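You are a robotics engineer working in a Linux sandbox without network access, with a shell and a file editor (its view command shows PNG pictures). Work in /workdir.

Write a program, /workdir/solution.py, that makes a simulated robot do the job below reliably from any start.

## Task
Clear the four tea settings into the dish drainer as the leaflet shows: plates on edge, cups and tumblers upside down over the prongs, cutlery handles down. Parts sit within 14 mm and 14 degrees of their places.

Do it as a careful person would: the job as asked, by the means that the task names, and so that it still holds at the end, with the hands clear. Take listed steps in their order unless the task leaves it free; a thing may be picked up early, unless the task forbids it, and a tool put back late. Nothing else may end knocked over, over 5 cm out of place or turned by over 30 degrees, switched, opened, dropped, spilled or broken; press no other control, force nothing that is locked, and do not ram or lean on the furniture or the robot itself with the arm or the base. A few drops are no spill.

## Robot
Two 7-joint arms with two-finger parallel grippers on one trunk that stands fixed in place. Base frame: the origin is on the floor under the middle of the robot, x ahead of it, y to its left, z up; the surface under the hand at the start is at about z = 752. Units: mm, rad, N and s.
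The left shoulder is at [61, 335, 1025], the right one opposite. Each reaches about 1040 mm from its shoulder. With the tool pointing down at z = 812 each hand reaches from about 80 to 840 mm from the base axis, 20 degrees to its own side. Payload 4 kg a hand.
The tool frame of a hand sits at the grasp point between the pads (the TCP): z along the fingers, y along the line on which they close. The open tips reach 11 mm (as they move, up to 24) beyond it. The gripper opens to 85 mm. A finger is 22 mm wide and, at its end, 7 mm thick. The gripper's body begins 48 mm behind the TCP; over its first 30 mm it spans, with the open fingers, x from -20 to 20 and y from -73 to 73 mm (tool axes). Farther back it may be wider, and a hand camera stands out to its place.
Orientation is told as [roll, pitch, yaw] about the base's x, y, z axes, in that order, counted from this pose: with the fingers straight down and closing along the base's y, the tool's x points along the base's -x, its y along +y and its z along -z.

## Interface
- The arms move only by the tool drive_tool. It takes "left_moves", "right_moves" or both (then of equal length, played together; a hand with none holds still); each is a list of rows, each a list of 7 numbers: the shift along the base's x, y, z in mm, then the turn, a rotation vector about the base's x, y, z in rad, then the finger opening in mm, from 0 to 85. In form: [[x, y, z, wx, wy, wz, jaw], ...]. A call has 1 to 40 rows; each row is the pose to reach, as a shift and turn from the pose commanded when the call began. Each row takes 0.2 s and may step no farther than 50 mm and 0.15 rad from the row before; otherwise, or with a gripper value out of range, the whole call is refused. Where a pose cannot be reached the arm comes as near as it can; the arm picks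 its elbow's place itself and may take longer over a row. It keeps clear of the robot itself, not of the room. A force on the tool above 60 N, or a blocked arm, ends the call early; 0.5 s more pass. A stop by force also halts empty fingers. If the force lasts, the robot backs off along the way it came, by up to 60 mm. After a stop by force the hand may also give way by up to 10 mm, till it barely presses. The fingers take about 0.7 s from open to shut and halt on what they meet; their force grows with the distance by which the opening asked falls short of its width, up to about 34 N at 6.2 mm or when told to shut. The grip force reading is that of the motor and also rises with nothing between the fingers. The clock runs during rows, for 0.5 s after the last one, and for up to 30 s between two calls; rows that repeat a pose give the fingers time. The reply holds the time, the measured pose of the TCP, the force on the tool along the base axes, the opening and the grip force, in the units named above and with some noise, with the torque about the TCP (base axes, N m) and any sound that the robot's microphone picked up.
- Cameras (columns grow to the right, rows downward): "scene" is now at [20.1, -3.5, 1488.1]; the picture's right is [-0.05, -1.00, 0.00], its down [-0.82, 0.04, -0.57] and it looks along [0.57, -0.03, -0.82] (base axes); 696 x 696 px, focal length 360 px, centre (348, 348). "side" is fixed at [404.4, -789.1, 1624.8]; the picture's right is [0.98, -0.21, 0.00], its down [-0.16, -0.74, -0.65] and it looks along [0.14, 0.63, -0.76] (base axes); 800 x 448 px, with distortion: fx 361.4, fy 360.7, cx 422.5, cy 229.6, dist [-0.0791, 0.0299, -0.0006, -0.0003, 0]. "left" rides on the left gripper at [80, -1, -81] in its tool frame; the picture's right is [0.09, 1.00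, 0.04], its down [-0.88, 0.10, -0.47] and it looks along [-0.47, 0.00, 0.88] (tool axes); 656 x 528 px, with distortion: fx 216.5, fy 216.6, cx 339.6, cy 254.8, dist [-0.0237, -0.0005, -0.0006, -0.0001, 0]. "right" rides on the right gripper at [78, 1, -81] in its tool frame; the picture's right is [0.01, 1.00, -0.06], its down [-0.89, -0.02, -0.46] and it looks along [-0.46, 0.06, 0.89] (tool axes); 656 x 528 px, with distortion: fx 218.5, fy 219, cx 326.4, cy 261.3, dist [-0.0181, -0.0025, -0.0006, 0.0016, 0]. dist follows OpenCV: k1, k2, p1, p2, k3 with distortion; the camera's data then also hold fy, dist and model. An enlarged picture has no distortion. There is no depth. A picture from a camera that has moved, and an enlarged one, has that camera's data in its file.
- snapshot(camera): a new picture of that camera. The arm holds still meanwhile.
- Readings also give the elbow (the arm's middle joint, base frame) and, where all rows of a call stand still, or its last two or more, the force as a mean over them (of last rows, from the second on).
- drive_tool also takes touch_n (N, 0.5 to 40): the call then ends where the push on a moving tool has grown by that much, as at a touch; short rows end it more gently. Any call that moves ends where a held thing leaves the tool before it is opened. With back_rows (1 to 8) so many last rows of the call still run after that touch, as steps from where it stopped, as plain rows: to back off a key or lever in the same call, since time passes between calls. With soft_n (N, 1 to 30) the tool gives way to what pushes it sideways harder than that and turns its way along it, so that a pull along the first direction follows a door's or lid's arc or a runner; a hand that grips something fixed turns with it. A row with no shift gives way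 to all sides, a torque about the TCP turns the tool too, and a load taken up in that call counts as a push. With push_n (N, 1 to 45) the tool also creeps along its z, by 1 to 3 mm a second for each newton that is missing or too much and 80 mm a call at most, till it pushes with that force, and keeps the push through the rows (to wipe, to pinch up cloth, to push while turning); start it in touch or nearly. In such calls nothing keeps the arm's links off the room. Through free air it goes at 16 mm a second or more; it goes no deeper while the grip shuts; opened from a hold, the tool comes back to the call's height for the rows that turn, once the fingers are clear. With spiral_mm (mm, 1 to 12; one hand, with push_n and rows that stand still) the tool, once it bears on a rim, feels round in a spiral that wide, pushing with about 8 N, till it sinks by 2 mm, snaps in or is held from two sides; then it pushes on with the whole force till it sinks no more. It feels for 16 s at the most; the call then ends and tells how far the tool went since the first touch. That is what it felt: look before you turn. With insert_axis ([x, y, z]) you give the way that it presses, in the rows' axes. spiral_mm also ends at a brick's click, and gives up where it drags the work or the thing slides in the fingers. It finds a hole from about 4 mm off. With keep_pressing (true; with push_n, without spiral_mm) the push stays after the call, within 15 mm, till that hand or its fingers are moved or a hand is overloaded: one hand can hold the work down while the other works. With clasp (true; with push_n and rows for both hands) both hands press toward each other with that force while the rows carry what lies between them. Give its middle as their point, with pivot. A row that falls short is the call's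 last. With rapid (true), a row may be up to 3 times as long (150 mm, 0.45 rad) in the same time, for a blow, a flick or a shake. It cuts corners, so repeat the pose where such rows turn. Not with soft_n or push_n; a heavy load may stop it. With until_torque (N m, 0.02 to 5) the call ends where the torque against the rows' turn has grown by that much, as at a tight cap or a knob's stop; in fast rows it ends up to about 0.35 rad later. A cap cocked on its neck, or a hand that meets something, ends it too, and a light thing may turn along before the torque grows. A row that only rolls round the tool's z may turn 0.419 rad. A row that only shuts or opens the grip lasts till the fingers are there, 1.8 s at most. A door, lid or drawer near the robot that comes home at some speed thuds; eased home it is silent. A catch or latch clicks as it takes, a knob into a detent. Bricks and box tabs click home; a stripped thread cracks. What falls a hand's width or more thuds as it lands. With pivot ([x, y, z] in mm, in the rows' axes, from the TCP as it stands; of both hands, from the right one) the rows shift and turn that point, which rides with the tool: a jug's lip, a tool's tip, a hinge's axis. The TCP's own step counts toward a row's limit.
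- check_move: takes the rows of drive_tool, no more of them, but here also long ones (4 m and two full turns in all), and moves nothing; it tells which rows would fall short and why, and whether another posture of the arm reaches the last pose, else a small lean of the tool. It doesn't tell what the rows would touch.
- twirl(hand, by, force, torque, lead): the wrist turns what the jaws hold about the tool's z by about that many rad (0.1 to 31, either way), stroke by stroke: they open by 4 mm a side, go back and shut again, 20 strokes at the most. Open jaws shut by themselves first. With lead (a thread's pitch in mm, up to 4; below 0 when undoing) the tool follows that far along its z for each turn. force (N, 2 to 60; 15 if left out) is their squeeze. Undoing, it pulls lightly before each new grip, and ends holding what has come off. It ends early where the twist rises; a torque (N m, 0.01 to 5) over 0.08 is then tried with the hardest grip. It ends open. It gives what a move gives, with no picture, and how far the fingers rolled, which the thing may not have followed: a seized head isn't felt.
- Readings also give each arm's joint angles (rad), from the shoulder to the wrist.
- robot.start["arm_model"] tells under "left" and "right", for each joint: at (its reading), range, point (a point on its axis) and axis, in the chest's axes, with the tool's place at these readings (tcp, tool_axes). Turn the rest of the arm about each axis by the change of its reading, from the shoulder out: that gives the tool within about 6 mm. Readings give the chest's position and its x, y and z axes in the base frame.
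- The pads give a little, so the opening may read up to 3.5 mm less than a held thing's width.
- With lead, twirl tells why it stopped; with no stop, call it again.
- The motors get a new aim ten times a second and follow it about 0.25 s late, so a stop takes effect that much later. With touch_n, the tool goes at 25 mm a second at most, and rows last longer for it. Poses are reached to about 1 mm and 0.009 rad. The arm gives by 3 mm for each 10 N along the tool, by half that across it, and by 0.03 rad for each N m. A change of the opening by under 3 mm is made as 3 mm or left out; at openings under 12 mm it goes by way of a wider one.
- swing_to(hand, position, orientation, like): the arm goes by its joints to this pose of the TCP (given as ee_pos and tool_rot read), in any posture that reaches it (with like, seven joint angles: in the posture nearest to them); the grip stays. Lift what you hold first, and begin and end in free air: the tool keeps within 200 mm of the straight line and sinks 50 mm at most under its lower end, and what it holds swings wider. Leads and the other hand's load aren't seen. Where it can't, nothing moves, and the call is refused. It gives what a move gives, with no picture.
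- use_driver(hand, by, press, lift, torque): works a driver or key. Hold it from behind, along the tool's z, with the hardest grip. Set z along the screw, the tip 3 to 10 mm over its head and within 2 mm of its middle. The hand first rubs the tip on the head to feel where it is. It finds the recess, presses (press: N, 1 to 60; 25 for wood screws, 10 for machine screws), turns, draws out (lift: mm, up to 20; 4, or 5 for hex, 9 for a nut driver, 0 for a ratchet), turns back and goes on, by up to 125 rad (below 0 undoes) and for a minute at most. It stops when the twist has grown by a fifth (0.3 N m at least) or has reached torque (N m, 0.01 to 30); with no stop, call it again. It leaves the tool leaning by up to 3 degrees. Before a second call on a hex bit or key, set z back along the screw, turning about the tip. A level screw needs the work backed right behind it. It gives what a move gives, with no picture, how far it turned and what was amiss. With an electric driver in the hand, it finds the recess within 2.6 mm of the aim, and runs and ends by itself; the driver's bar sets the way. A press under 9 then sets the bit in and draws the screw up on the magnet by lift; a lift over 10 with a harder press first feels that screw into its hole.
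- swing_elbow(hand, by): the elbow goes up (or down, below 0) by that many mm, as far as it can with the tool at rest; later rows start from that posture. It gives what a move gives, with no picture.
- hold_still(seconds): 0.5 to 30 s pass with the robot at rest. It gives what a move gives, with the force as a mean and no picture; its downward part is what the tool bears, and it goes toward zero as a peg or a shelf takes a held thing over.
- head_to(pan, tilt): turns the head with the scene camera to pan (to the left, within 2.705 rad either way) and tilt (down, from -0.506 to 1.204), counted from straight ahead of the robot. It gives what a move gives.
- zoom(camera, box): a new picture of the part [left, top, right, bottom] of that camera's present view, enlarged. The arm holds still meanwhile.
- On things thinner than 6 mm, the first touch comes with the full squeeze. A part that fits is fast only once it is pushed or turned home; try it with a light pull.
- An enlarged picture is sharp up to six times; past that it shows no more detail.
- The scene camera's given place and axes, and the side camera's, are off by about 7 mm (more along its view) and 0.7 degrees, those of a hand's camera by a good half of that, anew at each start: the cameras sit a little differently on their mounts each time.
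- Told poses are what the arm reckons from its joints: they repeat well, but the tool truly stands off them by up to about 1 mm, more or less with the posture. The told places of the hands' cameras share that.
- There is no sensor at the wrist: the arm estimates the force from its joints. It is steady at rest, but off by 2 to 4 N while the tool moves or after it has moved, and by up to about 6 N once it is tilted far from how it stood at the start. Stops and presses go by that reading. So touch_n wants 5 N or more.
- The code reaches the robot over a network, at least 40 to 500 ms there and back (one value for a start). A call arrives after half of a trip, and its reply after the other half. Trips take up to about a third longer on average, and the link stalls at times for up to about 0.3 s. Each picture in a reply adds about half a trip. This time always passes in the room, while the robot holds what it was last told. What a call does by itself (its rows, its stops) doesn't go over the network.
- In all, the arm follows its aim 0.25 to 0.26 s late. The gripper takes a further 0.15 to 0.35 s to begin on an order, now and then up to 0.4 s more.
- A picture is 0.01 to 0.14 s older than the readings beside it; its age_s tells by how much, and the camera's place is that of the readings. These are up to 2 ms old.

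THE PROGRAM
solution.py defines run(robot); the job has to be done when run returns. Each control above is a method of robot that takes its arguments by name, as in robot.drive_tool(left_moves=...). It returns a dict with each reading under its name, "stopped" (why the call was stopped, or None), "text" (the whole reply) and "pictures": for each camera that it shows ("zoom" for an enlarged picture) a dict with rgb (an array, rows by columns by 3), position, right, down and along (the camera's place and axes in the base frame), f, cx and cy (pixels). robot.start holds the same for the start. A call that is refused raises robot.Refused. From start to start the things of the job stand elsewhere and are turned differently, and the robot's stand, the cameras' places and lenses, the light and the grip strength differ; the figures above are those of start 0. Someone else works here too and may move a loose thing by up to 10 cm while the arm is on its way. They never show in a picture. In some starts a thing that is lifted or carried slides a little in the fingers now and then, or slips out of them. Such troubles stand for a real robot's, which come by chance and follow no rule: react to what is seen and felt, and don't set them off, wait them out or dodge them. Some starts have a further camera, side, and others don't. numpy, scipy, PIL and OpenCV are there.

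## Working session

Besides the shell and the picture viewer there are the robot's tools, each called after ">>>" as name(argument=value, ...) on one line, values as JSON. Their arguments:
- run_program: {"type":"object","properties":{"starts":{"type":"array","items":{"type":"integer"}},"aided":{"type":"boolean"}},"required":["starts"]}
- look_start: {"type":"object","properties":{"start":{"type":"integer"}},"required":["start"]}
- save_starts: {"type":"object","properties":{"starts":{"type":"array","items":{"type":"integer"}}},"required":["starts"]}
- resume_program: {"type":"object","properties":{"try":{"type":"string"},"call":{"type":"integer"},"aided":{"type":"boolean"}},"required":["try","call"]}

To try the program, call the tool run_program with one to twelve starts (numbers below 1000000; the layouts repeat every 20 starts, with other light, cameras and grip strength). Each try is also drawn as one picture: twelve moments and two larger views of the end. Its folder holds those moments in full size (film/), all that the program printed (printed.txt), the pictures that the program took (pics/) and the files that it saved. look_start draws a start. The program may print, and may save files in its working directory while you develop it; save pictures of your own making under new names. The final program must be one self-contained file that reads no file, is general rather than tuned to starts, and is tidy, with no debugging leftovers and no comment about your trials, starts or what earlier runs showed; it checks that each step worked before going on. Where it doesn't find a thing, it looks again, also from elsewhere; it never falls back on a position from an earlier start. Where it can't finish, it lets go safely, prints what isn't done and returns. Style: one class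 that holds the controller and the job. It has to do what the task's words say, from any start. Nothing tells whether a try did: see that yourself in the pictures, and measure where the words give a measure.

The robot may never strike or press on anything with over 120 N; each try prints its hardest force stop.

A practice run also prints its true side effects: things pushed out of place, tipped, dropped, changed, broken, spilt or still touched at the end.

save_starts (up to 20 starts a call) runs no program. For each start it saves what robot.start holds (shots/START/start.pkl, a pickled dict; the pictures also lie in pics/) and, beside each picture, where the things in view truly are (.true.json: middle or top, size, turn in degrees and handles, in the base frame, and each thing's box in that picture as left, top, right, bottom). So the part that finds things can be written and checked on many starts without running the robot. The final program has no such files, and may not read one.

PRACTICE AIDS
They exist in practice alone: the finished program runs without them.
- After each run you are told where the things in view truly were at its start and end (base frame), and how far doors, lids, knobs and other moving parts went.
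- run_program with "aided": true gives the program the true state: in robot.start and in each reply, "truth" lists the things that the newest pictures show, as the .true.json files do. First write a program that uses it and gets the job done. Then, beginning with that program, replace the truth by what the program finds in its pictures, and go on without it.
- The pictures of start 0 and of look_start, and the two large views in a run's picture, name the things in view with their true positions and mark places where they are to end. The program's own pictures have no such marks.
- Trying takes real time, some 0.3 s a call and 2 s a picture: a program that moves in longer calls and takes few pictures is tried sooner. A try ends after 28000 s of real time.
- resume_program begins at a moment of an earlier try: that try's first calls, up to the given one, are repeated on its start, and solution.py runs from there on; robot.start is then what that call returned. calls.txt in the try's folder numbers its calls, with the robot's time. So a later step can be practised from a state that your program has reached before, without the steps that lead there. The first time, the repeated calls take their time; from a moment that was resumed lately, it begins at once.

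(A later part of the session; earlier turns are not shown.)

```bash
cd /workdir && cat src/f_handle.py
```

```text
    # ------------------------------------------------------------- grips and places

    @cache
    def grips(self, kind):
        """The ways to hold a thing: the tool's pose in the thing's frame, the width, the opening and a cost."""
        s, grips = self.scale, []

        def add(style, tips, z, y, width, jaw, cost, **more):
            for flip in (1, -1):
                tool = pose(np.array(tips) - self.tip(width) * z, axes(z, flip * np.cross(y, z)))
                grips.append(Record(style=style, tool=tool, width=width, jaw=jaw, cost=cost, **more))

        if kind in CUTLERY:
            end, width, _ = s * CUTLERY[kind].max(0)
            for roll, tilt, at, depth, jaw in product(range(0, 360, 90), (0, -12, 12, -24, 24),
                                                      (-12, -3, -21, 6, -33, -45), (10, 7.5, 5, 2, -1), (19, 14)):
                _, y, z = (turn(EX, roll * DEG) @ turn(EY, tilt * DEG) @ DOWN).T
                tips = (at, 0, np.interp(at, *CUTLERY[kind].T[::2])) + (depth + 0.5) * z
                add("handle" if depth > 6 else "shallow", tips, z, y, 4 if roll % 180 else 6, jaw,
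                    abs(tilt) / 20 + abs(at + 12) / 15 + (10 - depth) / 3 + (19 - jaw) / 8)
            for roll in range(-60, 61, 20) if kind == "spoon" else ():
                add("bowl", (end - 30, 0, 0), -EX, turn(EX, roll * DEG) @ EZ, 8, 22 + abs(roll) / 6, 3 + abs(roll) / 60)
            for tilt in (0, -15, 15, -30, 30):
                z = turn(EY, tilt * DEG) @ -EX
                for jaw, depth in product((44, 2 * width + 10), (9, -8 if kind == "fork" else 3)):
                    add("head", (end - 21, 0, -2 if kind == "fork" else 2.5) + depth * z, z, EY, 2 * width, jaw,
                        abs(tilt) / 15 + (44 - jaw) / 10 + (9 - depth) / 3)
        elif kind in VESSELS:
            (mouth, height), foot = s * np.array(ROUND[kind].mouth), s * ROUND[kind].foot[0]
            ends = (("mouth", height - 13, mouth + 0.3, 0), ("foot", 15, foot + 1.3, 180))
            for (style, level, radius, flip), spin, tilt in product(ends, range(0, 180, 15), range(-90, 91, 15)):
                y = heading(spin * DEG)
                z = turn(y, (flip + tilt) * DEG) @ -EZ
                if (kind == "tumbler" or 45 <= spin <= 135) and (style == "mouth" or abs(tilt) <= 45):
                    for play, depth in ((20, 10), (20, 5), (12, 10), (7, 5)):
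                        add(style, level * EZ + depth * z, z, y, 2 * radius, 2 * radius + play,
                            min((tilt / 25) ** 2, 3) + (20 - play) / 8 + (10 - depth) / 3)
        else:
            for spin in np.arange(0, 360, 10) * DEG:
                out = heading(spin)
                y, z = self.brim_axes(out, BRIM_SLOPE)
                add("brim", self.pinch_point(out) + self.tip(4) * z, z, y, 4, 18, 0.0)
                for tilt, jaw in ((45 * DEG, 22), (60 * DEG, 22), (72 * DEG, 34), (84 * DEG, 34)):
                    y, z = self.brim_axes(out, tilt)
                    depth = (15.5 - 10 * np.cos(tilt)) / np.sin(tilt) + self.tip(4) - self.tip(jaw)
                    add("rim", s * (74.7 * out + 17 * EZ) - (jaw / 2 - 2) * y + depth * z, z, y, 4, jaw,
                        (tilt / DEG - 52) ** 2 / 500, out=out, tilt=tilt)
        return grips

    @staticmethod
    def brim_axes(out, tilt):
        """For fingers that come at a plate's rim at this tilt: the way to the lower one and the way they point."""
        return np.sin(tilt) * out - np.cos(tilt) * EZ, -np.cos(tilt) * out - np.sin(tilt) * EZ

    def pinch_point(self, out, short=0.0):
        """Where the TCP is on a plate whose brim lies flat between the pads."""
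        y, z = self.brim_axes(out, BRIM_SLOPE)
        return 9.3 * EZ + 13.1 * y - (self.scale * 74.7 + 13.3 + short) * z

    def places(self, kind, spins=(0,)):
        """The poses in which a thing is to end, for each of its four places and each turn about its axis."""
        s = self.scale
        if kind in CUTLERY:
            spots = [(u - OFFSET_IN_HOLE, HOLE_V[kind], HOLE_FLOOR + CUTLERY[kind][-1, 0]) for u in HOLE_U]
            rotation = axes(-EX, EZ)
        elif kind == "plate":
            spots, rotation = [(u - 9.3, SLOT_V, SLOT_Z) for u in SLOT_U], axes(EX, EZ)
        else:
            spots, rotation = [(PRONG_U[kind], v, RACK_FLOOR + ROUND[kind].mouth[1]) for v in PRONG_V], axes(-EZ, EX)
        return self.rack @ pose(s * np.array(spots)[:, None], rotation @ turn(EZ, spins))

    def free_places(self, kind):
        return sorted({0, 1, 2, 3} - {thing.place for thing in self.things if thing.kind == kind})

    def free_place(self, hand, kind):
        """The place to fill next: holes from the hand's own side, slots from the left, prongs from the far end."""
        return self.free_places(kind)[-1 if hand == "right" and kind in CUTLERY else 0]

    def placing_ways(self, hand, thing, grip, width, least=2.0):
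        """The ways down to the next free place for a thing held like this, and their costs."""
        kind = thing.kind
        spins = np.arange(0, 360, 10) * DEG if kind in ("plate", "tumbler") else np.zeros(1)
        tools = self.places(kind, spins)[self.free_place(hand, kind)] @ inverse(grip)
        depth = self.scale * (HOLE_TOP - HOLE_FLOOR if kind in CUTLERY else 78 if kind == "plate"
                              else PRONG_TOP[kind] - RACK_FLOOR)
        heights = (depth + (60 if kind in VESSELS else 85), depth + 12, 0)
        ways = np.stack([moved(tools, height * EZ) for height in heights], 1)
        gaps = self.hand_gap(hand, tools, width + 9, self.solids(thing))
        lean = np.arccos(np.clip(-tools[:, 2, 2], -1, 1))
        costs = np.maximum(0, 10 - gaps) / 3 + 2 * lean ** 2
        return ways, np.where((gaps > least) & (lean < 55 * DEG), costs, np.inf)

    # ------------------------------------------------------------------ picking up

    def plan_pick(self, hand, thing, *without):
        grips = self.grips(thing.kind)
        grips = [grip for grip in grips if (thing.pose @ grip.tool)[2, 2] < -0.6
                 and (grip.style != "rim" or thing.pose[2, 2] > 0.8)]
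        if not grips:
            return None
        tools = thing.pose @ np.array([grip.tool for grip in grips])
        near = tools @ pose((0, 0, -42 if thing.kind in VESSELS else -26))
        costs = [grip.cost for grip in grips] + 4 * (1 + tools[:, 2, 2]) * (thing.kind != "plate")
        jaws, solids = np.array([grip.jaw for grip in grips]), self.solids(thing, *without)
        support = [solid for solid in solids if self.gap(thing.pose[None, :3, 3], 0, [solid]) < 1]
        others = [solid for solid in solids if not any(solid is part for part in support)]
        for jaw in set(jaws):
            same = jaws == jaw
            gaps = np.minimum(*(self.hand_gap(hand, poses[same], jaw, others) for poses in (tools, near)))
            touching = (gaps < 1) | (self.hand_gap(hand, tools[same], jaw, support) < 0)
            wanted = 1 if thing.kind in CUTLERY else 14
            costs[same] += np.where(touching, np.inf, np.maximum(0, wanted - gaps) / 3)
        if thing.kind in CUTLERY:
            between_tips = carry(tools, list(product((-10, 0, 10), range(-8, 9, 4), [self.tip(4) - 3])))
            costs[self.gap(between_tips, 2.5, self.rack_solids()) < 0] = np.inf
        if thing.kind == "cup":
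            placing = self.placing_ways(hand, thing, inverse(tools) @ thing.pose, grips[0].width)[1]
            costs += np.minimum(placing, 6) * [grip.style == "foot" for grip in grips]
        lifted = moved(tools, np.array([self.lift(thing, grip)[-1] for grip in grips]))
        plan = self.choose(hand, np.stack([moved(near, 55 * EZ), near, tools, lifted], 1), costs)
        if plan:
            plan.grip = grips[plan.index]
        return plan

    def pick(self, thing):
        """Picks a thing up and returns the hand that holds it."""
        hand = thing.picker or self.nearer_hand(self.middle(thing))
        for again in (False, True):
            plan = self.plan_pick(hand, thing) or self.plan_pick(OTHER[hand], thing)
            if not plan and thing.last is not None:
                self.forget(thing)
            hand = required(plan, f"no hand gets at a {thing.kind}").hand
            change = difference(self.aim[hand], plan.way[0])
            if not again or length(change[:3]) > 25 or length(change[3:]) > 0.3:
                self.empty(hand)
                self.travel(plan)
                self.drive(hand, self.aim[hand])
                self.check_place(hand, thing)
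        grip = plan.grip
        self.log("pick", hand, grip.style, "cost %.1f" % plan.cost, "z", plan.way[2][:3, 2], "jaw %.0f" % grip.jaw, plan.q)  # DEBUG
        self.grip(hand, grip.jaw, rest=0)
        self.drive(hand, thing.pose @ grip.tool @ inverse(plan.way[2]) @ plan.way[1], stride=25, rest=1)
        self.check_place(hand, thing)
        target = thing.pose @ grip.tool
        if length(target[:3, 3] - plan.way[2][:3, 3]) > 12 or not self.descend(hand, target):
            self.drive(hand, *plan.way[1::-1])
            raise RuntimeError(f"the fingers did not get round a {thing.kind}")
        if grip.style == "shallow":
            self.drive(hand, moved(target, -7 * EZ), stride=2, touch_n=7)
            self.drive(hand, moved(self.tool(hand), 0.7 * EZ))
        width = self.grip(hand, 0)
        self.log("gripped %.1f" % width, "want %.1f" % grip.width, self.state[hand + "_force"])  # DEBUG
        if width < grip.width - 4 or width < 2 or (grip.style != "rim" and width > grip.width + 4):
            self.grip(hand, grip.jaw)
            self.drive(hand, *plan.way[1::-1])
            self.forget(thing)
            raise RuntimeError(f"the grip missed a {thing.kind}")
        tool = self.aim[hand]
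        rising = moved(tool, np.array(self.lift(thing, grip)))
        thing.width, thing.flat, thing.place, self.held[hand] = grip.width, grip.style == "bowl", None, thing
        thing.grip = (self.pinched_head(thing.kind, grip.tool[1, 0]) if thing.flat
                      else self.pinched_brim(grip) if grip.style == "rim" else inverse(tool) @ thing.pose)
        self.drive(hand, *rising[:-1], stride=12)
        self.drive(hand, rising[-1], stride=30)
        return hand

    def check_place(self, hand, thing):
        """Looks at a thing that the hand is about to take, and at its neighbours."""
        known = [other for other in self.things if other.pose is not None]
        cameras = [hand] + ["scene"] * self.is_in_drainer(thing)
        self.review([self.look(camera, self.middle(thing), 130 if thing.kind == "plate" else 90)
                     for camera in cameras], thing)
        for other in known:
            if other.pose is None:
                raise RuntimeError(f"a {other.kind} is no longer where it was")

    def descend(self, hand, *targets):
        """Goes gently through poses; tells whether the tool got to the last one before it touched anything."""
        self.drive(hand, *targets, stride=5, touch_n=8)
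        return length(self.tool(hand)[:3, 3] - targets[-1][:3, 3]) < 2.8

    @staticmethod
    def lift(thing, grip):
        """The shifts that lift a thing; a lying plate first rises about its far side till it is between the pads."""
        shifts = [4 * EZ]
        if grip.style == "rim":
            shifts = [125 * (np.sin(a) * EZ + (np.cos(a) - 1) * thing.pose[:3, :3] @ grip.out)
                      for a in np.linspace(0, grip.tilt - 20 * DEG, 5)[1:]]
        return shifts + [shifts[-1] + 12 * EZ, shifts[-1] + 95 * EZ]

    def pinched_brim(self, grip):
        """The pose in the tool frame into which the pads turn a plate that they take by its rim."""
        z = self.brim_axes(grip.out, BRIM_SLOPE)[1]
        return inverse(pose(self.pinch_point(grip.out, -10 * (grip.tilt > 80 * DEG)), axes(z, grip.tool[:3, 0])))

    def pinched_head(self, kind, way_round=1.0):
        """The pose in the tool frame of a piece of cutlery whose head lies flat between the pads."""
        z = turn(EY, -BOWL_SLOPE) @ -EX
        tcp = (self.scale * CUTLERY[kind][-1, 0] - 19) * EX + (11 - self.tip(8)) * z
        return inverse(pose(tcp, axes(z, way_round * EY)))

    def look_at(self, thing, *cameras):
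        return [self.look(camera, self.middle(thing), 70 if thing.kind in VESSELS else 100) for camera in cameras]

    def measure_grip(self, hand, cameras):
        """The pose in the tool frame in which the cameras and the head show the held thing."""
        thing = self.held[hand]
        kind, expected = thing.kind, thing.pose
        pads = self.tool(hand) @ pose((0, 0, self.tip(thing.width) - 9))
        depths = range(-36 if kind in VESSELS else -8, 13, 4)
        changes = product(range(-10, 11, 5), [0], depths, (-0.08, 0, 0.08), np.arange(-14, 15) * 5 * DEG, [0])
        slid = pads @ nudged(np.eye(4), np.array(list(changes))) @ inverse(pads) @ expected
        turns, trust = (0.016, 0.06, 0.015), 0.15
        if thing.flat:
            slid, trust = pads @ pose(rotation=turn(EZ, [[0], [np.pi]])) @ inverse(pads) @ slid, 0.04
        elif thing.last is not None and kind != "plate":
            rolls = np.arange(0, 360, 30 if kind in CUTLERY else 180) * DEG
            slid = self.rolled(kind, slid[:, None], rolls, (inverse(expected) @ pads)[0, 3])
            turns, trust = (0.06, 0.06, 0.06), 0.04
        self.refit(self.look_at(thing, *cameras, "scene"), thing,
                   self.freedom(kind, expected, (2.5, 0.6, 2.5), turns, pads), slid, trust)
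        return inverse(self.tool(hand)) @ self.nearest_twin(kind, thing.pose, expected)

    def check_grip(self, hand, *cameras):
        """Corrects how a held thing sits in the fingers; a large slide spoils the plan that was made for it."""
        thing = self.held[hand]
        # A slide has to show against a second background too.
        for aside in (0, 12):
            self.drive(hand, moved(self.aim[hand], aside * (EZ - self.rack[:3, 0])))
            grip = self.measure_grip(hand, cameras)
            change = difference(thing.grip, grip)
            if length(change[:3]) < 7 and length(change[3:]) < 7 * DEG:
                break
        thing.grip, thing.pose = grip, self.tool(hand) @ grip
        required(length(change[:3]) < 22 and length(change[3:]) < 15 * DEG, f"a {thing.kind} has slid in the fingers")

    # ---------------------------------------------------------------- handing over

    def receiving_grips(self, giver):
        """Up to three grips for the other hand that keep clear of the giver, each with its plan for the place."""
        thing, taker = self.held[giver], OTHER[giver]
        balls = self.hand_balls(giver, thing.width + 14)
        giving = carry(inverse(thing.grip), balls[:, :3])
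        clear, offers, chosen = [], [], []
        for grip in self.grips(thing.kind):
            if grip.style in ("head", "foot") and grip.jaw > grip.width + 15:
                own = self.hand_balls(taker, grip.jaw)
                apart = length(carry(grip.tool, own[:, :3])[:, None] - giving, axis=2) - own[:, 3:] - balls[:, 3]
                if apart.min() > 3:
                    clear.append(Record(**dict(vars(grip), cost=grip.cost + max(0, 16 - apart.min()) / 6)))
        clear = sorted(clear, key=lambda grip: grip.cost)[:160]
        for grip in clear:
            ways, costs = self.placing_ways(taker, thing, inverse(grip.tool), grip.width)
            offers += [(grip, way, cost + grip.cost) for way, cost in zip(ways, costs) if np.isfinite(cost)]
        while offers and len(chosen) < 3:
            grips, ways, costs = zip(*offers)
            plan = self.choose(taker, ways, costs, effort=0.0)
            if not plan:
                break
            chosen.append((grips[plan.index], plan))
            offers = [offer for offer in offers if offer[0] is not grips[plan.index]]
        return chosen or [(grip, Record(cost=0.0, q=self.joints(taker))) for grip in clear[:3]]

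    def meeting_at(self, spot, giver, grip, placing):
        """The best way for both hands to meet over a spot, as low as they can, with the taker in this grip."""
        thing, taker = self.held[giver], OTHER[giver]
        giving, back = inverse(thing.grip), pose((0, 0, -70))
        tools = {giver: np.array([giving, giving @ back]), taker: np.array([grip.tool @ back, grip.tool])}
        across = SIDE[giver] * (grip.tool[:3, 2] - giving[:3, 2])
        centre = pose(self.scale * middle_of(thing.kind), axes(across, giving[:3, 1]))
        yaw, tilt, roll = np.transpose(list(product((0, -25 * SIDE[giver]), (0, -25, 25), range(0, 360, 30)))) * DEG
        poses = pose(spot + 150 * EZ, turn(EZ, yaw) @ turn(EX, tilt) @ turn(EY, roll) @ axes(EY, EX)) @ inverse(centre)
        solids, low = self.solids(), np.ones(len(poses), bool)
        for rise in (0, 40, 40, 35, 35):
            poses[low, 2, 3] += rise
            gaps = [self.hand_gap(hand, poses[low, None] @ tools[hand], 70, solids).min(1) for hand in HANDS]
            low[low] = np.min(gaps + [self.gap(poses[low, None, :3, 3], 60, solids)], 0) < 35
        poses, postures = poses[~low], {}
        sideways = np.abs((poses @ giving)[:, :3, 1] @ unit(spot + 200 * EZ - self.lens["scene"]["position"]))
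        costs = placing.cost + (poses[:, 2, 3] - spot[2] - 150) / 70
        costs += 8 * np.maximum(0, 0.5 - sideways) * (thing.kind in CUTLERY)
        for hand in HANDS:
            postures[hand], more = self.best_postures(hand, poses[:, None] @ tools[hand], 1.0)
            costs += more
        costs += 0.6 * np.abs(postures[taker] - placing.q).max(1)
        costs += np.where(self.gap_between_arms(giver, postures[giver], postures[taker], 45) < 60, np.inf, 0)
        return [Record(cost=costs[k], grip=grip,
                       plans={hand: Record(hand=hand, way=poses[k] @ tools[hand], q=postures[hand][k])
                              for hand in HANDS})
                for k in np.argsort(costs)[:1] if np.isfinite(costs[k])]

    def plan_meeting(self, giver):
        """Plans a hand-over, beside the drainer if that can be: what falls between its pegs can't be got out."""
        offers, meetings = self.receiving_grips(giver), []
        for order, (u, v) in enumerate(((335, 30), (320, -60), (250, -60), (0, -60))):
            spot = carry(self.rack, (-SIDE[giver] * u, v, 0))
            meetings += [meeting for offer in offers for meeting in self.meeting_at(spot, giver, *offer)]
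            if any(meeting.cost < 7 + 2 * order for meeting in meetings):
                break
        if not meetings:
            raise RuntimeError(f"a {self.held[giver].kind} can't be passed to the other hand")
        return min(meetings, key=lambda meeting: meeting.cost + self.variety * self.random.random())

    def hand_over(self, giver):
        """Passes the held thing to the other hand, which takes it by the end that is to be on top."""
        thing, taker = self.held[giver], OTHER[giver]
        meeting = self.plan_meeting(giver)
        grip = meeting.grip
        self.log("meet cost %.1f" % meeting.cost, carry(inverse(self.rack), meeting.plans[taker].way[1][:3, 3]).round(), meeting.plans[giver].q, meeting.plans[taker].q)  # DEBUG
        self.empty(taker)
        self.travel(meeting.plans[giver])
        self.travel(meeting.plans[taker], alone=True)
        self.drive(taker, self.aim[taker])
        self.check_grip(giver, giver, taker)
        target = self.nearest_twin(thing.kind, thing.pose, meeting.plans[taker].way[1] @ inverse(grip.tool)) @ grip.tool
        self.drive(taker, target @ pose((0, 0, -36)), jaw=grip.jaw, stride=12)
        reached = self.descend(taker, target)
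        width = self.grip(taker, 0) if reached else 0
        self.log("taken %.1f" % width, "want %.1f" % grip.width, self.state[taker + "_force"], self.state[giver + "_force"])  # DEBUG
        if abs(width - grip.width) > 4:
            self.grip(taker, grip.jaw)
            self.drive(taker, meeting.plans[taker].way[0])
            raise RuntimeError(f"the {taker} hand did not get hold of a {thing.kind}")
        self.held[giver], self.held[taker] = None, thing
        thing.grip, thing.width = inverse(self.tool(taker)) @ thing.pose, grip.width
        thing.last, thing.flat = None, False
        self.grip(giver, self.opening(giver) + 14)
        self.drive(giver, self.aim[giver] @ pose((0, 0, -70)), stride=25)
        return taker

    @staticmethod
    def nearest_twin(kind, frame, other):
        """A thing's pose; for one that is round all over, turned about its axis to be nearest to another."""
        return pose(frame[:3, 3], axes(frame[:3, 2], other[:3, 0])) if kind in ("plate", "tumbler") else frame
```

```bash
cd /workdir && cat src/a_head.py src/g_place.py
```

```text
"""Clears four tea settings into the dish drainer with two arms.

Lengths are in mm and angles in rad; poses are 4 x 4 matrices in the base frame.
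Sizes of the crockery and the drainer are nominal and are multiplied by the scale
measured on the cutlery block. The drainer's own frame lies on the table under its
middle, with u to the right, v away from the robot and z up.
"""
from copy import copy
from functools import cache
from itertools import islice, product
from types import SimpleNamespace as Record

import cv2
import numpy as np
from scipy import ndimage
from scipy.optimize import least_squares
from scipy.spatial.transform import Rotation

HANDS = ("left", "right")
OTHER = {"left": "right", "right": "left"}
SIDE = {"left": 1.0, "right": -1.0}
EX, EY, EZ = np.eye(3)
DOWN = np.diag([-1.0, 1.0, -1.0])
DEG = np.pi / 180
STRIDE, TWIST = 45.0, 0.13
CAMERA_DOUBT = {"scene": (8.0, 0.014), "left": (4.0, 0.007), "right": (4.0, 0.007)}

ROUGH_TABLE = 752.0
HOLE_U = (-177.0, -133.0, -89.0, -45.0)
HOLE_V = {"fork": -61.1, "spoon": -108.9}
HOLE_RADIUS, HOLE_TOP, HOLE_FLOOR = 8.6, 67.7, 10.0
TRAY = np.array([(-210.0, -143.0, 0.0), (210.0, 143.0, 3.0)])
BLOCK = np.array([(-197.0, -128.0, 0.0), (-26.0, -42.0, HOLE_TOP)])
SLOT_U = (-174.0, -126.4, -78.6, -31.0)
SLOT_V, SLOT_Z, PEG_TOP = 53.2, 90.0, 95.6
PRONG_U = {"tumbler": 48.0, "cup": 138.6}
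PRONG_TOP = {"tumbler": 57.0, "cup": 44.0}
PRONG_V = (100.5, 34.0, -33.0, -100.0)
RACK_FLOOR = 10.0

# Crockery: origin under the foot, z to the mouth, x to the handle; circles are (radius, z).
ROUND = {"plate": Record(mouth=(74.5, 16.3), foot=(42.0, 0.0), rings=((70.8, 16.9), (64.7, 16.2))),
         "cup": Record(mouth=(25.1, 53.8), foot=(23.5, 2.0), rings=((23.0, 53.4),)),
         "tumbler": Record(mouth=(23.3, 77.4), foot=(20.8, 2.0), rings=((21.9, 76.8),))}
HANDLE = np.array([(26, 0, 42.7), (30, 0, 42.9), (34.5, 0, 43), (38.5, 0, 41.3), (40.5, 0, 37), (40.5, 0, 31),
                   (40.5, 0, 26), (38.5, 0, 21), (33.5, 0, 17.8), (29.5, 0, 16.8), (25.5, 0, 15.8)])
# A ring that shows white from above and blue from beneath: radius, both heights, least sine of the view's slope.
WHITE_RING = {"plate": (67.7, 16.5, 13.5, 0.5), "cup": (13.0, 53.8, 0.0, 0.35)}
BRIM_SLOPE = 16.5 * DEG
VESSELS = ("cup", "tumbler")

# Cutlery: origin in the middle, x to the head, z to the hollow side; rows are (x, half width, z).
CUTLERY = {"fork": np.array([(-67.3, 0, -4.9), (-66, 2.7, -5), (-63, 3.9, -5.2), (-54, 3.8, -5.7), (-42, 3.4, -4.8),
                             (-29, 2.8, -3.1), (-4, 1.9, -0.6), (8, 1.9, 0.1), (12, 2.8, 0), (20, 6.3, -0.8),
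                             (26, 8, -2.6), (32, 8.5, -4.9), (36, 8.4, -5.7), (42, 8.2, -6.1), (48, 8, -4.8),
                             (58, 7.8, 0.6), (67.3, 7.4, 7)]),
           "spoon": np.array([(-59.2, 0, -5), (-58.2, 2.6, -5.1), (-55.7, 3.7, -5.4), (-46, 3.6, -5.5),
                              (-26, 2.9, -2.7), (-2, 2, 2.8), (13, 1.8, 5.6), (19.7, 2.6, 5.1), (24.3, 7, 4),
                              (30.3, 10.8, 3.4), (38.3, 12.1, 3.2), (46.3, 10.9, 3.5), (53.3, 7.8, 4.1),
                              (57.8, 3.6, 4.7), (59.2, 0, 4.8)])}
# Lines past the ends and beside the neck, along which the edges of a wire would go on but not those of cutlery.
BLANKS = {"fork": (((-70, 3.6, -5), (-100, 3.6, -5)), ((70, 7.4, 7), (95, 7.4, 7)), ((70, 3, 7), (95, 3, 7)),
                   ((-30, 8.2, -3), (10, 8.2, -1))),
          "spoon": (((-62, 3.4, -5), (-92, 3.4, -5)), ((62, 3.4, 5), (77, 3.4, 5)), ((-15, 11.5, 1), (15, 11.5, 3)))}
# Only the few edges that run across a slim piece tell where it lies lengthwise, so they count for more.
CROSSWISE_WEIGHT = 3.0
# The back of the spoon's bowl is what this map makes of the unit sphere below z = -0.6.
BOWL = np.array([(23.8, 0, 0, 40.3), (0, 14.8, 0, 0), (0.3, 0, 19.5, 15.3), (0, 0, 0, 1)])
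BOWL_SLOPE = 8 * DEG
HEIGHT_ON_PLATE = {"fork": 21.3, "spoon": 19.7}
HEIGHT_ASTRAY = 15.0
OFFSET_IN_HOLE = 3.3
PLAY_IN_HOLE = {"fork": 5.0, "spoon": 0.6}
LEAN_IN_HOLE = {"fork": 6.0 * DEG, "spoon": 3.5 * DEG}

LEAFLET_STEPS = (("spoon", "fork"), ("plate",), ("cup", "tumbler"))
KINDS = sum(LEAFLET_STEPS, ())
SEATED_MM, SEATED_RAD = 12.0, 12.5 * DEG
# Pictures tell the roll of a slim, shiny piece only roughly, so it counts for less.
ROLL_TRUST = {"fork": 0.6, "spoon": 0.4}
HINTED, FOUND, SURE = 0.25, 0.36, 0.48
SIGHTS = ((0.0, -0.65), (0.55, -0.15), (-0.55, -0.15))
GUESSES, SETTLING = 10000, np.array([6, 3, 3, 0.1, 0.15, 0.08])
PARKING = ((400, 360), (370, 480), (270, 600), (130, 680))
TRIES = 15


def unit(v):
    v = np.asarray(v, float)
    return v / np.maximum(np.linalg.norm(v, axis=-1, keepdims=True), 1e-9)


def turn(axis, angle):
    """Rotation matrices about one axis, for one angle or many."""
    x, y, z = unit(axis)
    k = np.array([[0, -z, y], [z, 0, -x], [-y, x, 0]])
    angle = np.asarray(angle, float)[..., None, None]
    return np.eye(3) + np.sin(angle) * k + (1 - np.cos(angle)) * (k @ k)


def pose(position=(0, 0, 0), rotation=np.eye(3)):
    """One pose, or many from rows of positions and rotations."""
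    matrix = np.zeros(np.broadcast_shapes(np.shape(position)[:-1], np.shape(rotation)[:-2]) + (4, 4))
    matrix[..., :3, :3], matrix[..., :3, 3], matrix[..., 3, 3] = rotation, position, 1
    return matrix


def axes(z, x):
    """The rotation with this z axis and an x axis as near to x as can be."""
    z = unit(z)
    y = unit(np.cross(z, x))
    return np.column_stack([np.cross(y, z), y, z])


def moved(poses, shift):
    return pose(poses[..., :3, 3] + shift, poses[..., :3, :3])


def carry(poses, points):
    """Points given in the frame of each pose, in the outer frame."""
    points = np.asarray(points, float)
    if points.ndim == 1:
        return poses[..., :3, :3] @ points + poses[..., :3, 3]
    return points @ np.swapaxes(poses[..., :3, :3], -1, -2) + poses[..., None, :3, 3]


def difference(start, end):
    """The shift and the rotation vector that lead from one pose to the other."""
    twist = Rotation.from_matrix(end[:3, :3] @ start[:3, :3].T).as_rotvec()
    return np.r_[end[:3, 3] - start[:3, 3], twist]


def nudged(start, change):
    """The inverse of difference."""
    rotation = Rotation.from_rotvec(change[..., 3:]).as_matrix()
    return pose(start[..., :3, 3] + change[..., :3], rotation @ start[..., :3, :3])


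def heading(angle):
    return np.stack([np.cos(angle), np.sin(angle), np.zeros_like(angle)], -1)


def middle_of(kind):
    return EZ * ROUND[kind].mouth[1] / 2 if kind in ROUND else np.zeros(3)


def edge_of(kind):
    """Points along one edge of a piece of cutlery."""
    rows = CUTLERY[kind]
    x = np.union1d(rows[:, 0], np.arange(-50.0, 10, 10))
    return np.stack([x, np.interp(x, rows[:, 0], rows[:, 1]), np.interp(x, rows[:, 0], rows[:, 2])], 1)


def required(result, trouble):
    if not result:
        raise RuntimeError(trouble)
    return result


inverse = np.linalg.inv
length = np.linalg.norm


class Dishwasher:
    """The controller of both arms and the job that they do."""

    def __init__(self, robot):
        self.robot = robot
        self.state = dict(robot.start)
        self.aim = {hand: self.tool(hand) for hand in HANDS}
        self.jaw = {hand: min(85.0, self.state[hand + "_opening"]) for hand in HANDS}
        self.held = {hand: None for hand in HANDS}
        self.arm = {hand: self.read_arm(hand) for hand in HANDS}
        self.mount = {hand: inverse(self.tool(hand)) @ self.told_pose(robot.start["pictures"][hand])
                      for hand in HANDS}
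        self.lens = dict(robot.start["pictures"])
        self.camera_error = {name: np.eye(4) for name in CAMERA_DOUBT}
        self.rack = None
        self.scale = 1.0
        self.table = ROUGH_TABLE
        self.grey = {}
        self.things = [Record(kind=kind, pose=None, last=None, place=None, grip=None, width=0.0, flat=False,
                              picker=None, votes=0.0, tries=0) for kind in KINDS for _ in range(4)]
        self.furniture = []
        self.first_survey = None
        self.first_finds = []
        self.aside = {}
        self.variety = 0.0
        self.random = np.random.default_rng(0)


    # --------------------------------------------------------------------- placing

    def plan_place(self, hand):
        thing = self.held[hand]
        return self.choose(hand, *self.placing_ways(hand, thing, thing.grip, thing.width, least=-1.0))

    def way_in(self, kind, goal, height):
        """The poses by which a thing goes from this height down into its place."""
        above, right = moved(goal, height * EZ), self.rack[:3, 0]
        if kind in VESSELS:
            return np.array([above, goal])
        if kind == "plate":
            return moved(above, np.array([-3 * right, -3 * right - 24 * EZ, -32 * EZ, (2 - height) * EZ]))
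        # Cutlery ends leaning on the hole's rim already, so that it does not topple and roll when let go.
        end = self.scale * CUTLERY[kind][0]
        rim = pose((end[0] + self.scale * (HOLE_TOP - HOLE_FLOOR)) * EX)
        leaning = rim @ pose(self.scale * PLAY_IN_HOLE[kind] * EZ, turn(EY, -LEAN_IN_HOLE[kind])) @ inverse(rim)
        over_hole = carry(above, (end[0], 0, -OFFSET_IN_HOLE)) - carry(above @ leaning, end)
        return np.array([moved(above @ leaning, over_hole), goal @ leaning])

    def set_down(self, hand, *way, doubt=6.0):
        """Lowers the held thing through poses, creeps on till it rests, and takes the push off it."""
        if self.descend(hand, *way[:-1], moved(way[-1], doubt * EZ)):
            self.drive(hand, moved(way[-1], -(doubt + 2) * EZ), stride=1, touch_n=6)
        self.log("touched", self.tool(hand)[2, 3] - way[-1][2, 3], self.state[hand + "_force"])  # DEBUG
        self.drive(hand, moved(self.tool(hand), 0.5 * EZ))

    def place(self, hand, plan):
        """Lowers the held thing into its place, lets go and looks how it sits."""
        thing = self.held[hand]
        kind, goal = thing.kind, plan.way[2] @ thing.grip
        self.log("place", hand, self.free_place(hand, kind), "cost %.1f" % plan.cost, "z", plan.way[2][:3, 2], plan.q)  # DEBUG
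        self.travel(plan)
        self.drive(hand, plan.way[1], stride=25)
        try:
            self.check_grip(hand, hand)
            self.check_drainer(hand)
            way = self.way_in(kind, goal, plan.way[1][2, 3] - plan.way[2][2, 3]) @ inverse(thing.grip)
            self.drive(hand, way[0])
            self.set_down(hand, *way[1:])
            self.log("seated at %.1f" % (thing.pose[2, 3] - goal[2, 3]), self.state[hand + "_force"])  # DEBUG
            if thing.pose[2, 3] - goal[2, 3] > 14:
                thing.last = self.middle(thing)
                self.drive(hand, way[0], stride=25)
                raise RuntimeError(f"a {kind} did not go down into its place")
        except RuntimeError:
            self.drive(hand, moved(self.aim[hand], 70 * EZ), stride=25)
            raise
        thing.place = self.free_place(hand, kind)
        self.let_go(hand)
        if kind in ROUND:
            thing.pose = goal
        self.check_seat(hand, thing)

    def let_go(self, hand):
        self.held[hand] = None
        self.grip(hand, self.opening(hand) + 9)
        self.drive(hand, self.aim[hand] @ pose((0, 0, -35)), stride=18)
        self.drive(hand, moved(self.aim[hand], 45 * EZ))

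    def is_seated(self, thing, place, lenience=1.0):
        goal = self.places(thing.kind)[place, 0]
        shift = self.middle(thing) - carry(goal, self.scale * middle_of(thing.kind))
        twist = difference(self.nearest_twin(thing.kind, goal, thing.pose), thing.pose)[3:]
        length(shift) < 40 and self.log("SEAT", thing.kind, place, shift @ self.rack[:3, :3], twist @ self.rack[:3, :3] / DEG)  # DEBUG
        trust = (1, 1, ROLL_TRUST.get(thing.kind, 1))
        return max(length(shift) / SEATED_MM, length(twist * trust) / SEATED_RAD) < lenience

    def loose_poses(self, kind, goal):
        """Rough poses that a thing may have taken in its place."""
        if kind in CUTLERY:
            tries = product([0], (-6, 0, 6), (-9, -3, 3), np.arange(0, 360, 20) * DEG, *[np.arange(-3, 4) / 10] * 2)
            tries = np.array(list(tries))
            return goal @ nudged(pose(rotation=turn(EX, tries[:, 3])), tries * [1, 1, 1, 0, 1, 1])
        centre = pose(self.scale * middle_of(kind))
        play = (-14, -7, 0, 7, 14)
        shifts = ([0], [0], play) if kind == "plate" else (play, play, [0])
        tries = np.array(list(product(*shifts, *[np.arange(-4, 5) * 0.08] * 2, [0])))
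        return goal @ centre @ nudged(np.eye(4), tries) @ inverse(centre)

    def check_seat(self, hand, thing, lenience=1.0):
        """Measures how a thing sits in its place, from more sides if in doubt; one that sits badly is to do again."""
        views, expected = [], thing.pose
        loose = self.loose_poses(thing.kind, self.places(thing.kind)[thing.place, 0])
        for sight in ((0.0, 0.2), *SIGHTS[1:]):
            views.append(self.look_from_above(hand, self.middle(thing) + 20 * EZ, 240, 100, sight))
            views += self.look_at(thing, "scene")
            thing.pose = expected
            freedom = self.freedom(thing.kind, thing.pose, (3, 3, 1), (0.04, 0.04, 0.1 * (thing.kind in CUTLERY)))
            seen = self.refit(views, thing, freedom, loose) > FOUND
            if seen and self.is_seated(thing, thing.place, lenience):
                return
        thing.place, thing.last = None, self.middle(thing)
        if not seen:
            self.forget(thing)
        raise RuntimeError(f"a {thing.kind} does not sit in its place")

    def plan_rest(self, hand, picker):
        """Plans to set the held thing on a free spot of the table near the picker, as level as the grip allows."""
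        thing, solids = self.held[hand], self.solids()
        spots = carry(self.rack, list(product(range(-440, 441, 20), range(-100, 161, 20), [0])))
        room = self.gap(spots[:, None] + 15 * EZ, 0, solids[1:])
        fitness = (np.minimum(room, 85 if thing.kind in VESSELS else 105) / 5
                   - length(spots - self.arm[picker].points[0], axis=1) / 200)
        chosen = []
        for k in np.argsort(-fitness):
            if room[k] > 30 and len(chosen) < 8 and all(length(spots[k] - spots[j]) > 70 for j in chosen):
                chosen.append(k)
        hinge, balls = thing.grip[0 if thing.kind == "plate" else 1, :3], self.load_balls(thing)
        ways, costs = [], []
        flips = (0, 180, 90, 270) if thing.kind in CUTLERY else (0, 180) if thing.kind in VESSELS else (0,)
        for flip, tilt, spin in product(flips, range(-90, 91, 10), range(0, 360, 30)):
            rotation = turn(EZ, spin * DEG) @ turn(EX, flip * DEG) @ turn(hinge, tilt * DEG)
            tool = pose(rotation=rotation) @ inverse(thing.grip)
            points = carry(tool, balls[:, :3])
            tools = moved(tool, spots[chosen] - np.r_[points.mean(0)[:2], (points[:, 2] - balls[:, 3]).min()])
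            ways += list(moved(tools[:, None], np.outer((90, 8, -9), EZ)))
            costs += list(abs(tilt) / (1 if thing.kind in VESSELS else 4) + 2 * flips.index(flip) - fitness[chosen])
        tools = np.array(ways)[:, 1]
        free = self.hand_gap(hand, tools, thing.width + 9, solids) > 12
        if thing.kind == "plate":
            free &= tools[:, 2, 2] < -0.7
        return self.choose(hand, ways, np.where(free, costs, np.inf))

    def put_down(self, hand, picker=None):
        """Sets the held thing on the table, to be taken afresh by a hand that can pass it on or place it."""
        thing = self.held[hand]
        picker = picker or (OTHER[hand] if thing.kind in VESSELS else hand)
        plan = required(self.plan_rest(hand, picker), f"there is no room to put a {thing.kind} down")
        self.log("put down", hand, thing.kind, carry(inverse(self.rack), plan.way[2][:3, 3]), (plan.way[2] @ thing.grip)[2, :3])  # DEBUG
        self.travel(plan)
        self.drive(hand, plan.way[1], stride=25)
        self.set_down(hand, plan.way[2], doubt=12)
        self.forget(thing)
        self.held[hand], thing.picker = None, picker
        if thing.kind == "plate":
            # Its far side rests on the table now; the near side comes down on the opened fingers.
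            self.grip(hand, 20)
            back = self.aim[hand] @ pose((0, 0, -20))
            self.descend(hand, moved(back, (self.table + 36 - back[2, 3]) * EZ))
        self.let_go(hand)

    def empty(self, hand):
        """Makes sure that the hand holds nothing, and lets its next move open it."""
        if self.held[hand]:
            self.put_down(hand)
        self.jaw[hand] = 85.0

    # --------------------------------------------------------------------- the job

    def holder(self, thing):
        return next((hand for hand in HANDS if self.held[hand] is thing), None)

    def is_covered(self, plate):
        return plate.kind == "plate" and any(
            length(self.middle(thing) - self.middle(plate)) < 80 and self.middle(thing)[2] > self.table + 11
            for thing in self.things if thing.kind in CUTLERY and self.is_waiting(thing))

    def picking_cost(self, thing, *without):
        plans = [self.plan_pick(hand, thing, *without) for hand in HANDS]
        return min((plan.cost for plan in plans if plan), default=np.inf)

    def clear_way(self, thing):
        """If crockery hems a thing in, sets aside the piece that is most in the way."""
        near = [other for other in self.things if other.kind in ROUND and other is not thing and other.pose is not None
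                and length(self.middle(other) - self.middle(thing)) < 150]
        if self.picking_cost(thing) < np.inf or self.picking_cost(thing, *near) == np.inf:
            return
        movable = [other for other in near if not self.is_covered(other) and self.picking_cost(other) < np.inf]
        costs = [min(self.picking_cost(thing, other), 30) + 3 * (other.kind == "plate") + 5 * (other.place is not None)
                 + length(self.middle(other) - self.middle(thing)) / 50 for other in movable]
        self.log("in the way", [other.kind for other in movable], np.array(costs))  # DEBUG
        if movable:
            neighbour = movable[np.argmin(costs)]
            hand = self.pick(neighbour)
            self.put_down(hand, hand)
            raise RuntimeError(f"a {neighbour.kind} had to be set aside to get at a {thing.kind}")

    def stow(self, thing):
        """Takes a thing to its place, by way of the other hand if need be."""
        if self.is_covered(thing):
            raise RuntimeError("cutlery still lies on a plate")
        for place in self.free_places(thing.kind):
            if not self.holder(thing) and self.is_seated(thing, place, 0.8):
                thing.place = place
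                return
        if thing.tries > 2 and not self.holder(thing):
            self.clear_way(thing)
        hand = self.holder(thing) or self.pick(thing)
        plan = self.plan_place(hand)
        if not plan:
            hand = self.hand_over(hand)
            plan = self.plan_place(hand)
        if not plan:
            self.put_down(hand)
            raise RuntimeError(f"the {hand} hand does not reach the place for a {thing.kind}")
        self.place(hand, plan)

    def attempt(self, action, *arguments):
        """Does an action and tells whether it worked."""
        try:
            action(*arguments)
        except (RuntimeError, self.robot.Refused) as trouble:
            print("Trouble:", trouble)
            self.log("TROUBLE", trouble); self.trouble(trouble)  # DEBUG
            return False
        return True

    def next_thing(self, kinds):
        """What to see to next: a held thing, a lost one, one that lies in the drainer, then the others in turn."""
        def rank(thing):
            if self.holder(thing) or thing.pose is None:
                return (-2 if self.holder(thing) else -1,)
            x, y, _ = thing.pose[:3, 3]
            return not self.is_in_drainer(thing), thing.tries // 3, KINDS.index(thing.kind), y < 0, x

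        return min((thing for thing in self.things if thing.place is None and thing.tries < TRIES
                    and (thing.kind in kinds or thing.pose is None)), key=rank, default=None)

    def stow_all(self, kinds):
        """Stows all things of these kinds; one that keeps failing in the hand is put down and taken afresh."""
        failures = 0
        while thing := self.next_thing(kinds):
            self.log("=====", thing.kind, thing.tries)  # DEBUG
            self.variety = np.clip(thing.tries / 2 - 0.5, 0, 2.5)
            worked = self.attempt(self.search if thing.pose is None else self.stow, thing)
            thing.tries += not worked
            failures = failures + 1 if self.holder(thing) else 0
            if failures > 2 or (failures and thing.tries >= TRIES):
                self.attempt(self.put_down, self.holder(thing))

    def inspect(self, kinds, lenience):
        """Looks again at the stowed things of these kinds; those that have left their places are to do again."""
        hand = "right" if kinds[-1] in VESSELS else "left"
        stowed = [thing for thing in self.things if thing.kind in kinds and thing.place is not None]
        self.log("===== inspect")  # DEBUG
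        self.attempt(self.park, OTHER[hand])
        for thing in sorted(stowed, key=lambda thing: (thing.kind, thing.place)):
            self.attempt(self.check_seat, hand, thing, lenience)

    def clear_table(self):
        """Takes the leaflet's steps in turn, and at last sees to cutlery that was shaken and to all that is left."""
        if any(self.attempt(self.take_bearings) for _ in range(3)):
            for kinds in LEAFLET_STEPS:
                self.stow_all(kinds)
                self.inspect(kinds, 1.0)
                self.stow_all(kinds)
            self.inspect(LEAFLET_STEPS[0], 1.3)
            for thing in self.things:
                thing.tries = 0
            self.stow_all(KINDS)
        self.finish()

    def finish(self):
        """Empties the hands, takes them clear and tells what is not done."""
        for hand in self.inner_first():
            any(self.attempt(self.empty, hand) for _ in range(3))
            self.attempt(self.park, hand)
        undone = [thing.kind for thing in self.things if thing.place is None]
        print("Not in the drainer: " + ", ".join(undone) if undone else "All four settings are in the drainer.")
```

```bash
cd /workdir && cat dev/t52.py; cat dev/ed.py
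```

```text
from off import *
import copy as cp
np.set_printoptions(precision=1)
M=pickle.load(open('meets.pkl','rb')); H={}
t0=time.time()
for run,giver,r,l in M[int(sys.argv[1])::int(sys.argv[2])]:
    r=cp.deepcopy(r); d=fake(0,r); d.state=r['state']; d.things=r['things']; d.held=r['held']; d.mount=r['mount']; d.furniture=r['furniture']; d.log=lambda *a:0; d.aim={h:d.tool(h) for h in HANDS}
    th=d.held[giver]; m=d.plan_meeting(giver); P=m.plans[giver].way[0]@th.grip
    c=carry(inverse(d.rack)@P,middle_of(th.kind)); ax=P[:3,2]*SIDE[giver]
    H.setdefault((th.kind,giver),[]).append('%d/%d/%d/%.0f'%(c[0],c[2],np.degrees(np.arctan2(ax[0],ax[1])).round(),m.cost))
for k in H: print(k,' '.join(H[k]))
print('%.1fs'%(time.time()-t0))
def sub(f,a,b):
    s=open('/workdir/src/'+f).read(); assert s.count(a)==1,(f,a,s.count(a)); open('/workdir/src/'+f,'w').write(s.replace(a,b))
def method(f,name,text):
    """replace a whole method"""
    import re
    s=open('/workdir/src/'+f).read(); m=re.search(r'(    @staticmethod\n)?    def '+name+r'\(.*?(?=\n    def |\n    @static|\n    # ---|\Z)',s,re.S); assert m,(f,name)
    open('/workdir/src/'+f,'w').write(s[:m.start()]+(text.strip('\n')+'\n' if text else '')+s[m.end()+(not text):])
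```

```bash
cd /workdir && export OMP_NUM_THREADS=1 OPENBLAS_NUM_THREADS=1 && cd dev && timeout 500 python3 -W ignore t52.py 0 4
```

```text
('cup', 'left') -335/229/-4/5
('tumbler', 'left') -336/265/0/5 -335/264/0/6
('cup', 'right') 335/189/0/4 334/230/0/7 335/230/8/6 334/265/0/6 335/265/0/5 320/230/0/7 320/190/-8/5 335/265/0/5 319/230/0/6 249/265/7/7
('tumbler', 'right') 335/230/-7/5 334/230/0/7 336/189/-4/5 334/265/0/6 335/265/0/5 320/230/0/7 320/230/0/7 335/265/0/4 319/230/0/6
55.6s
```

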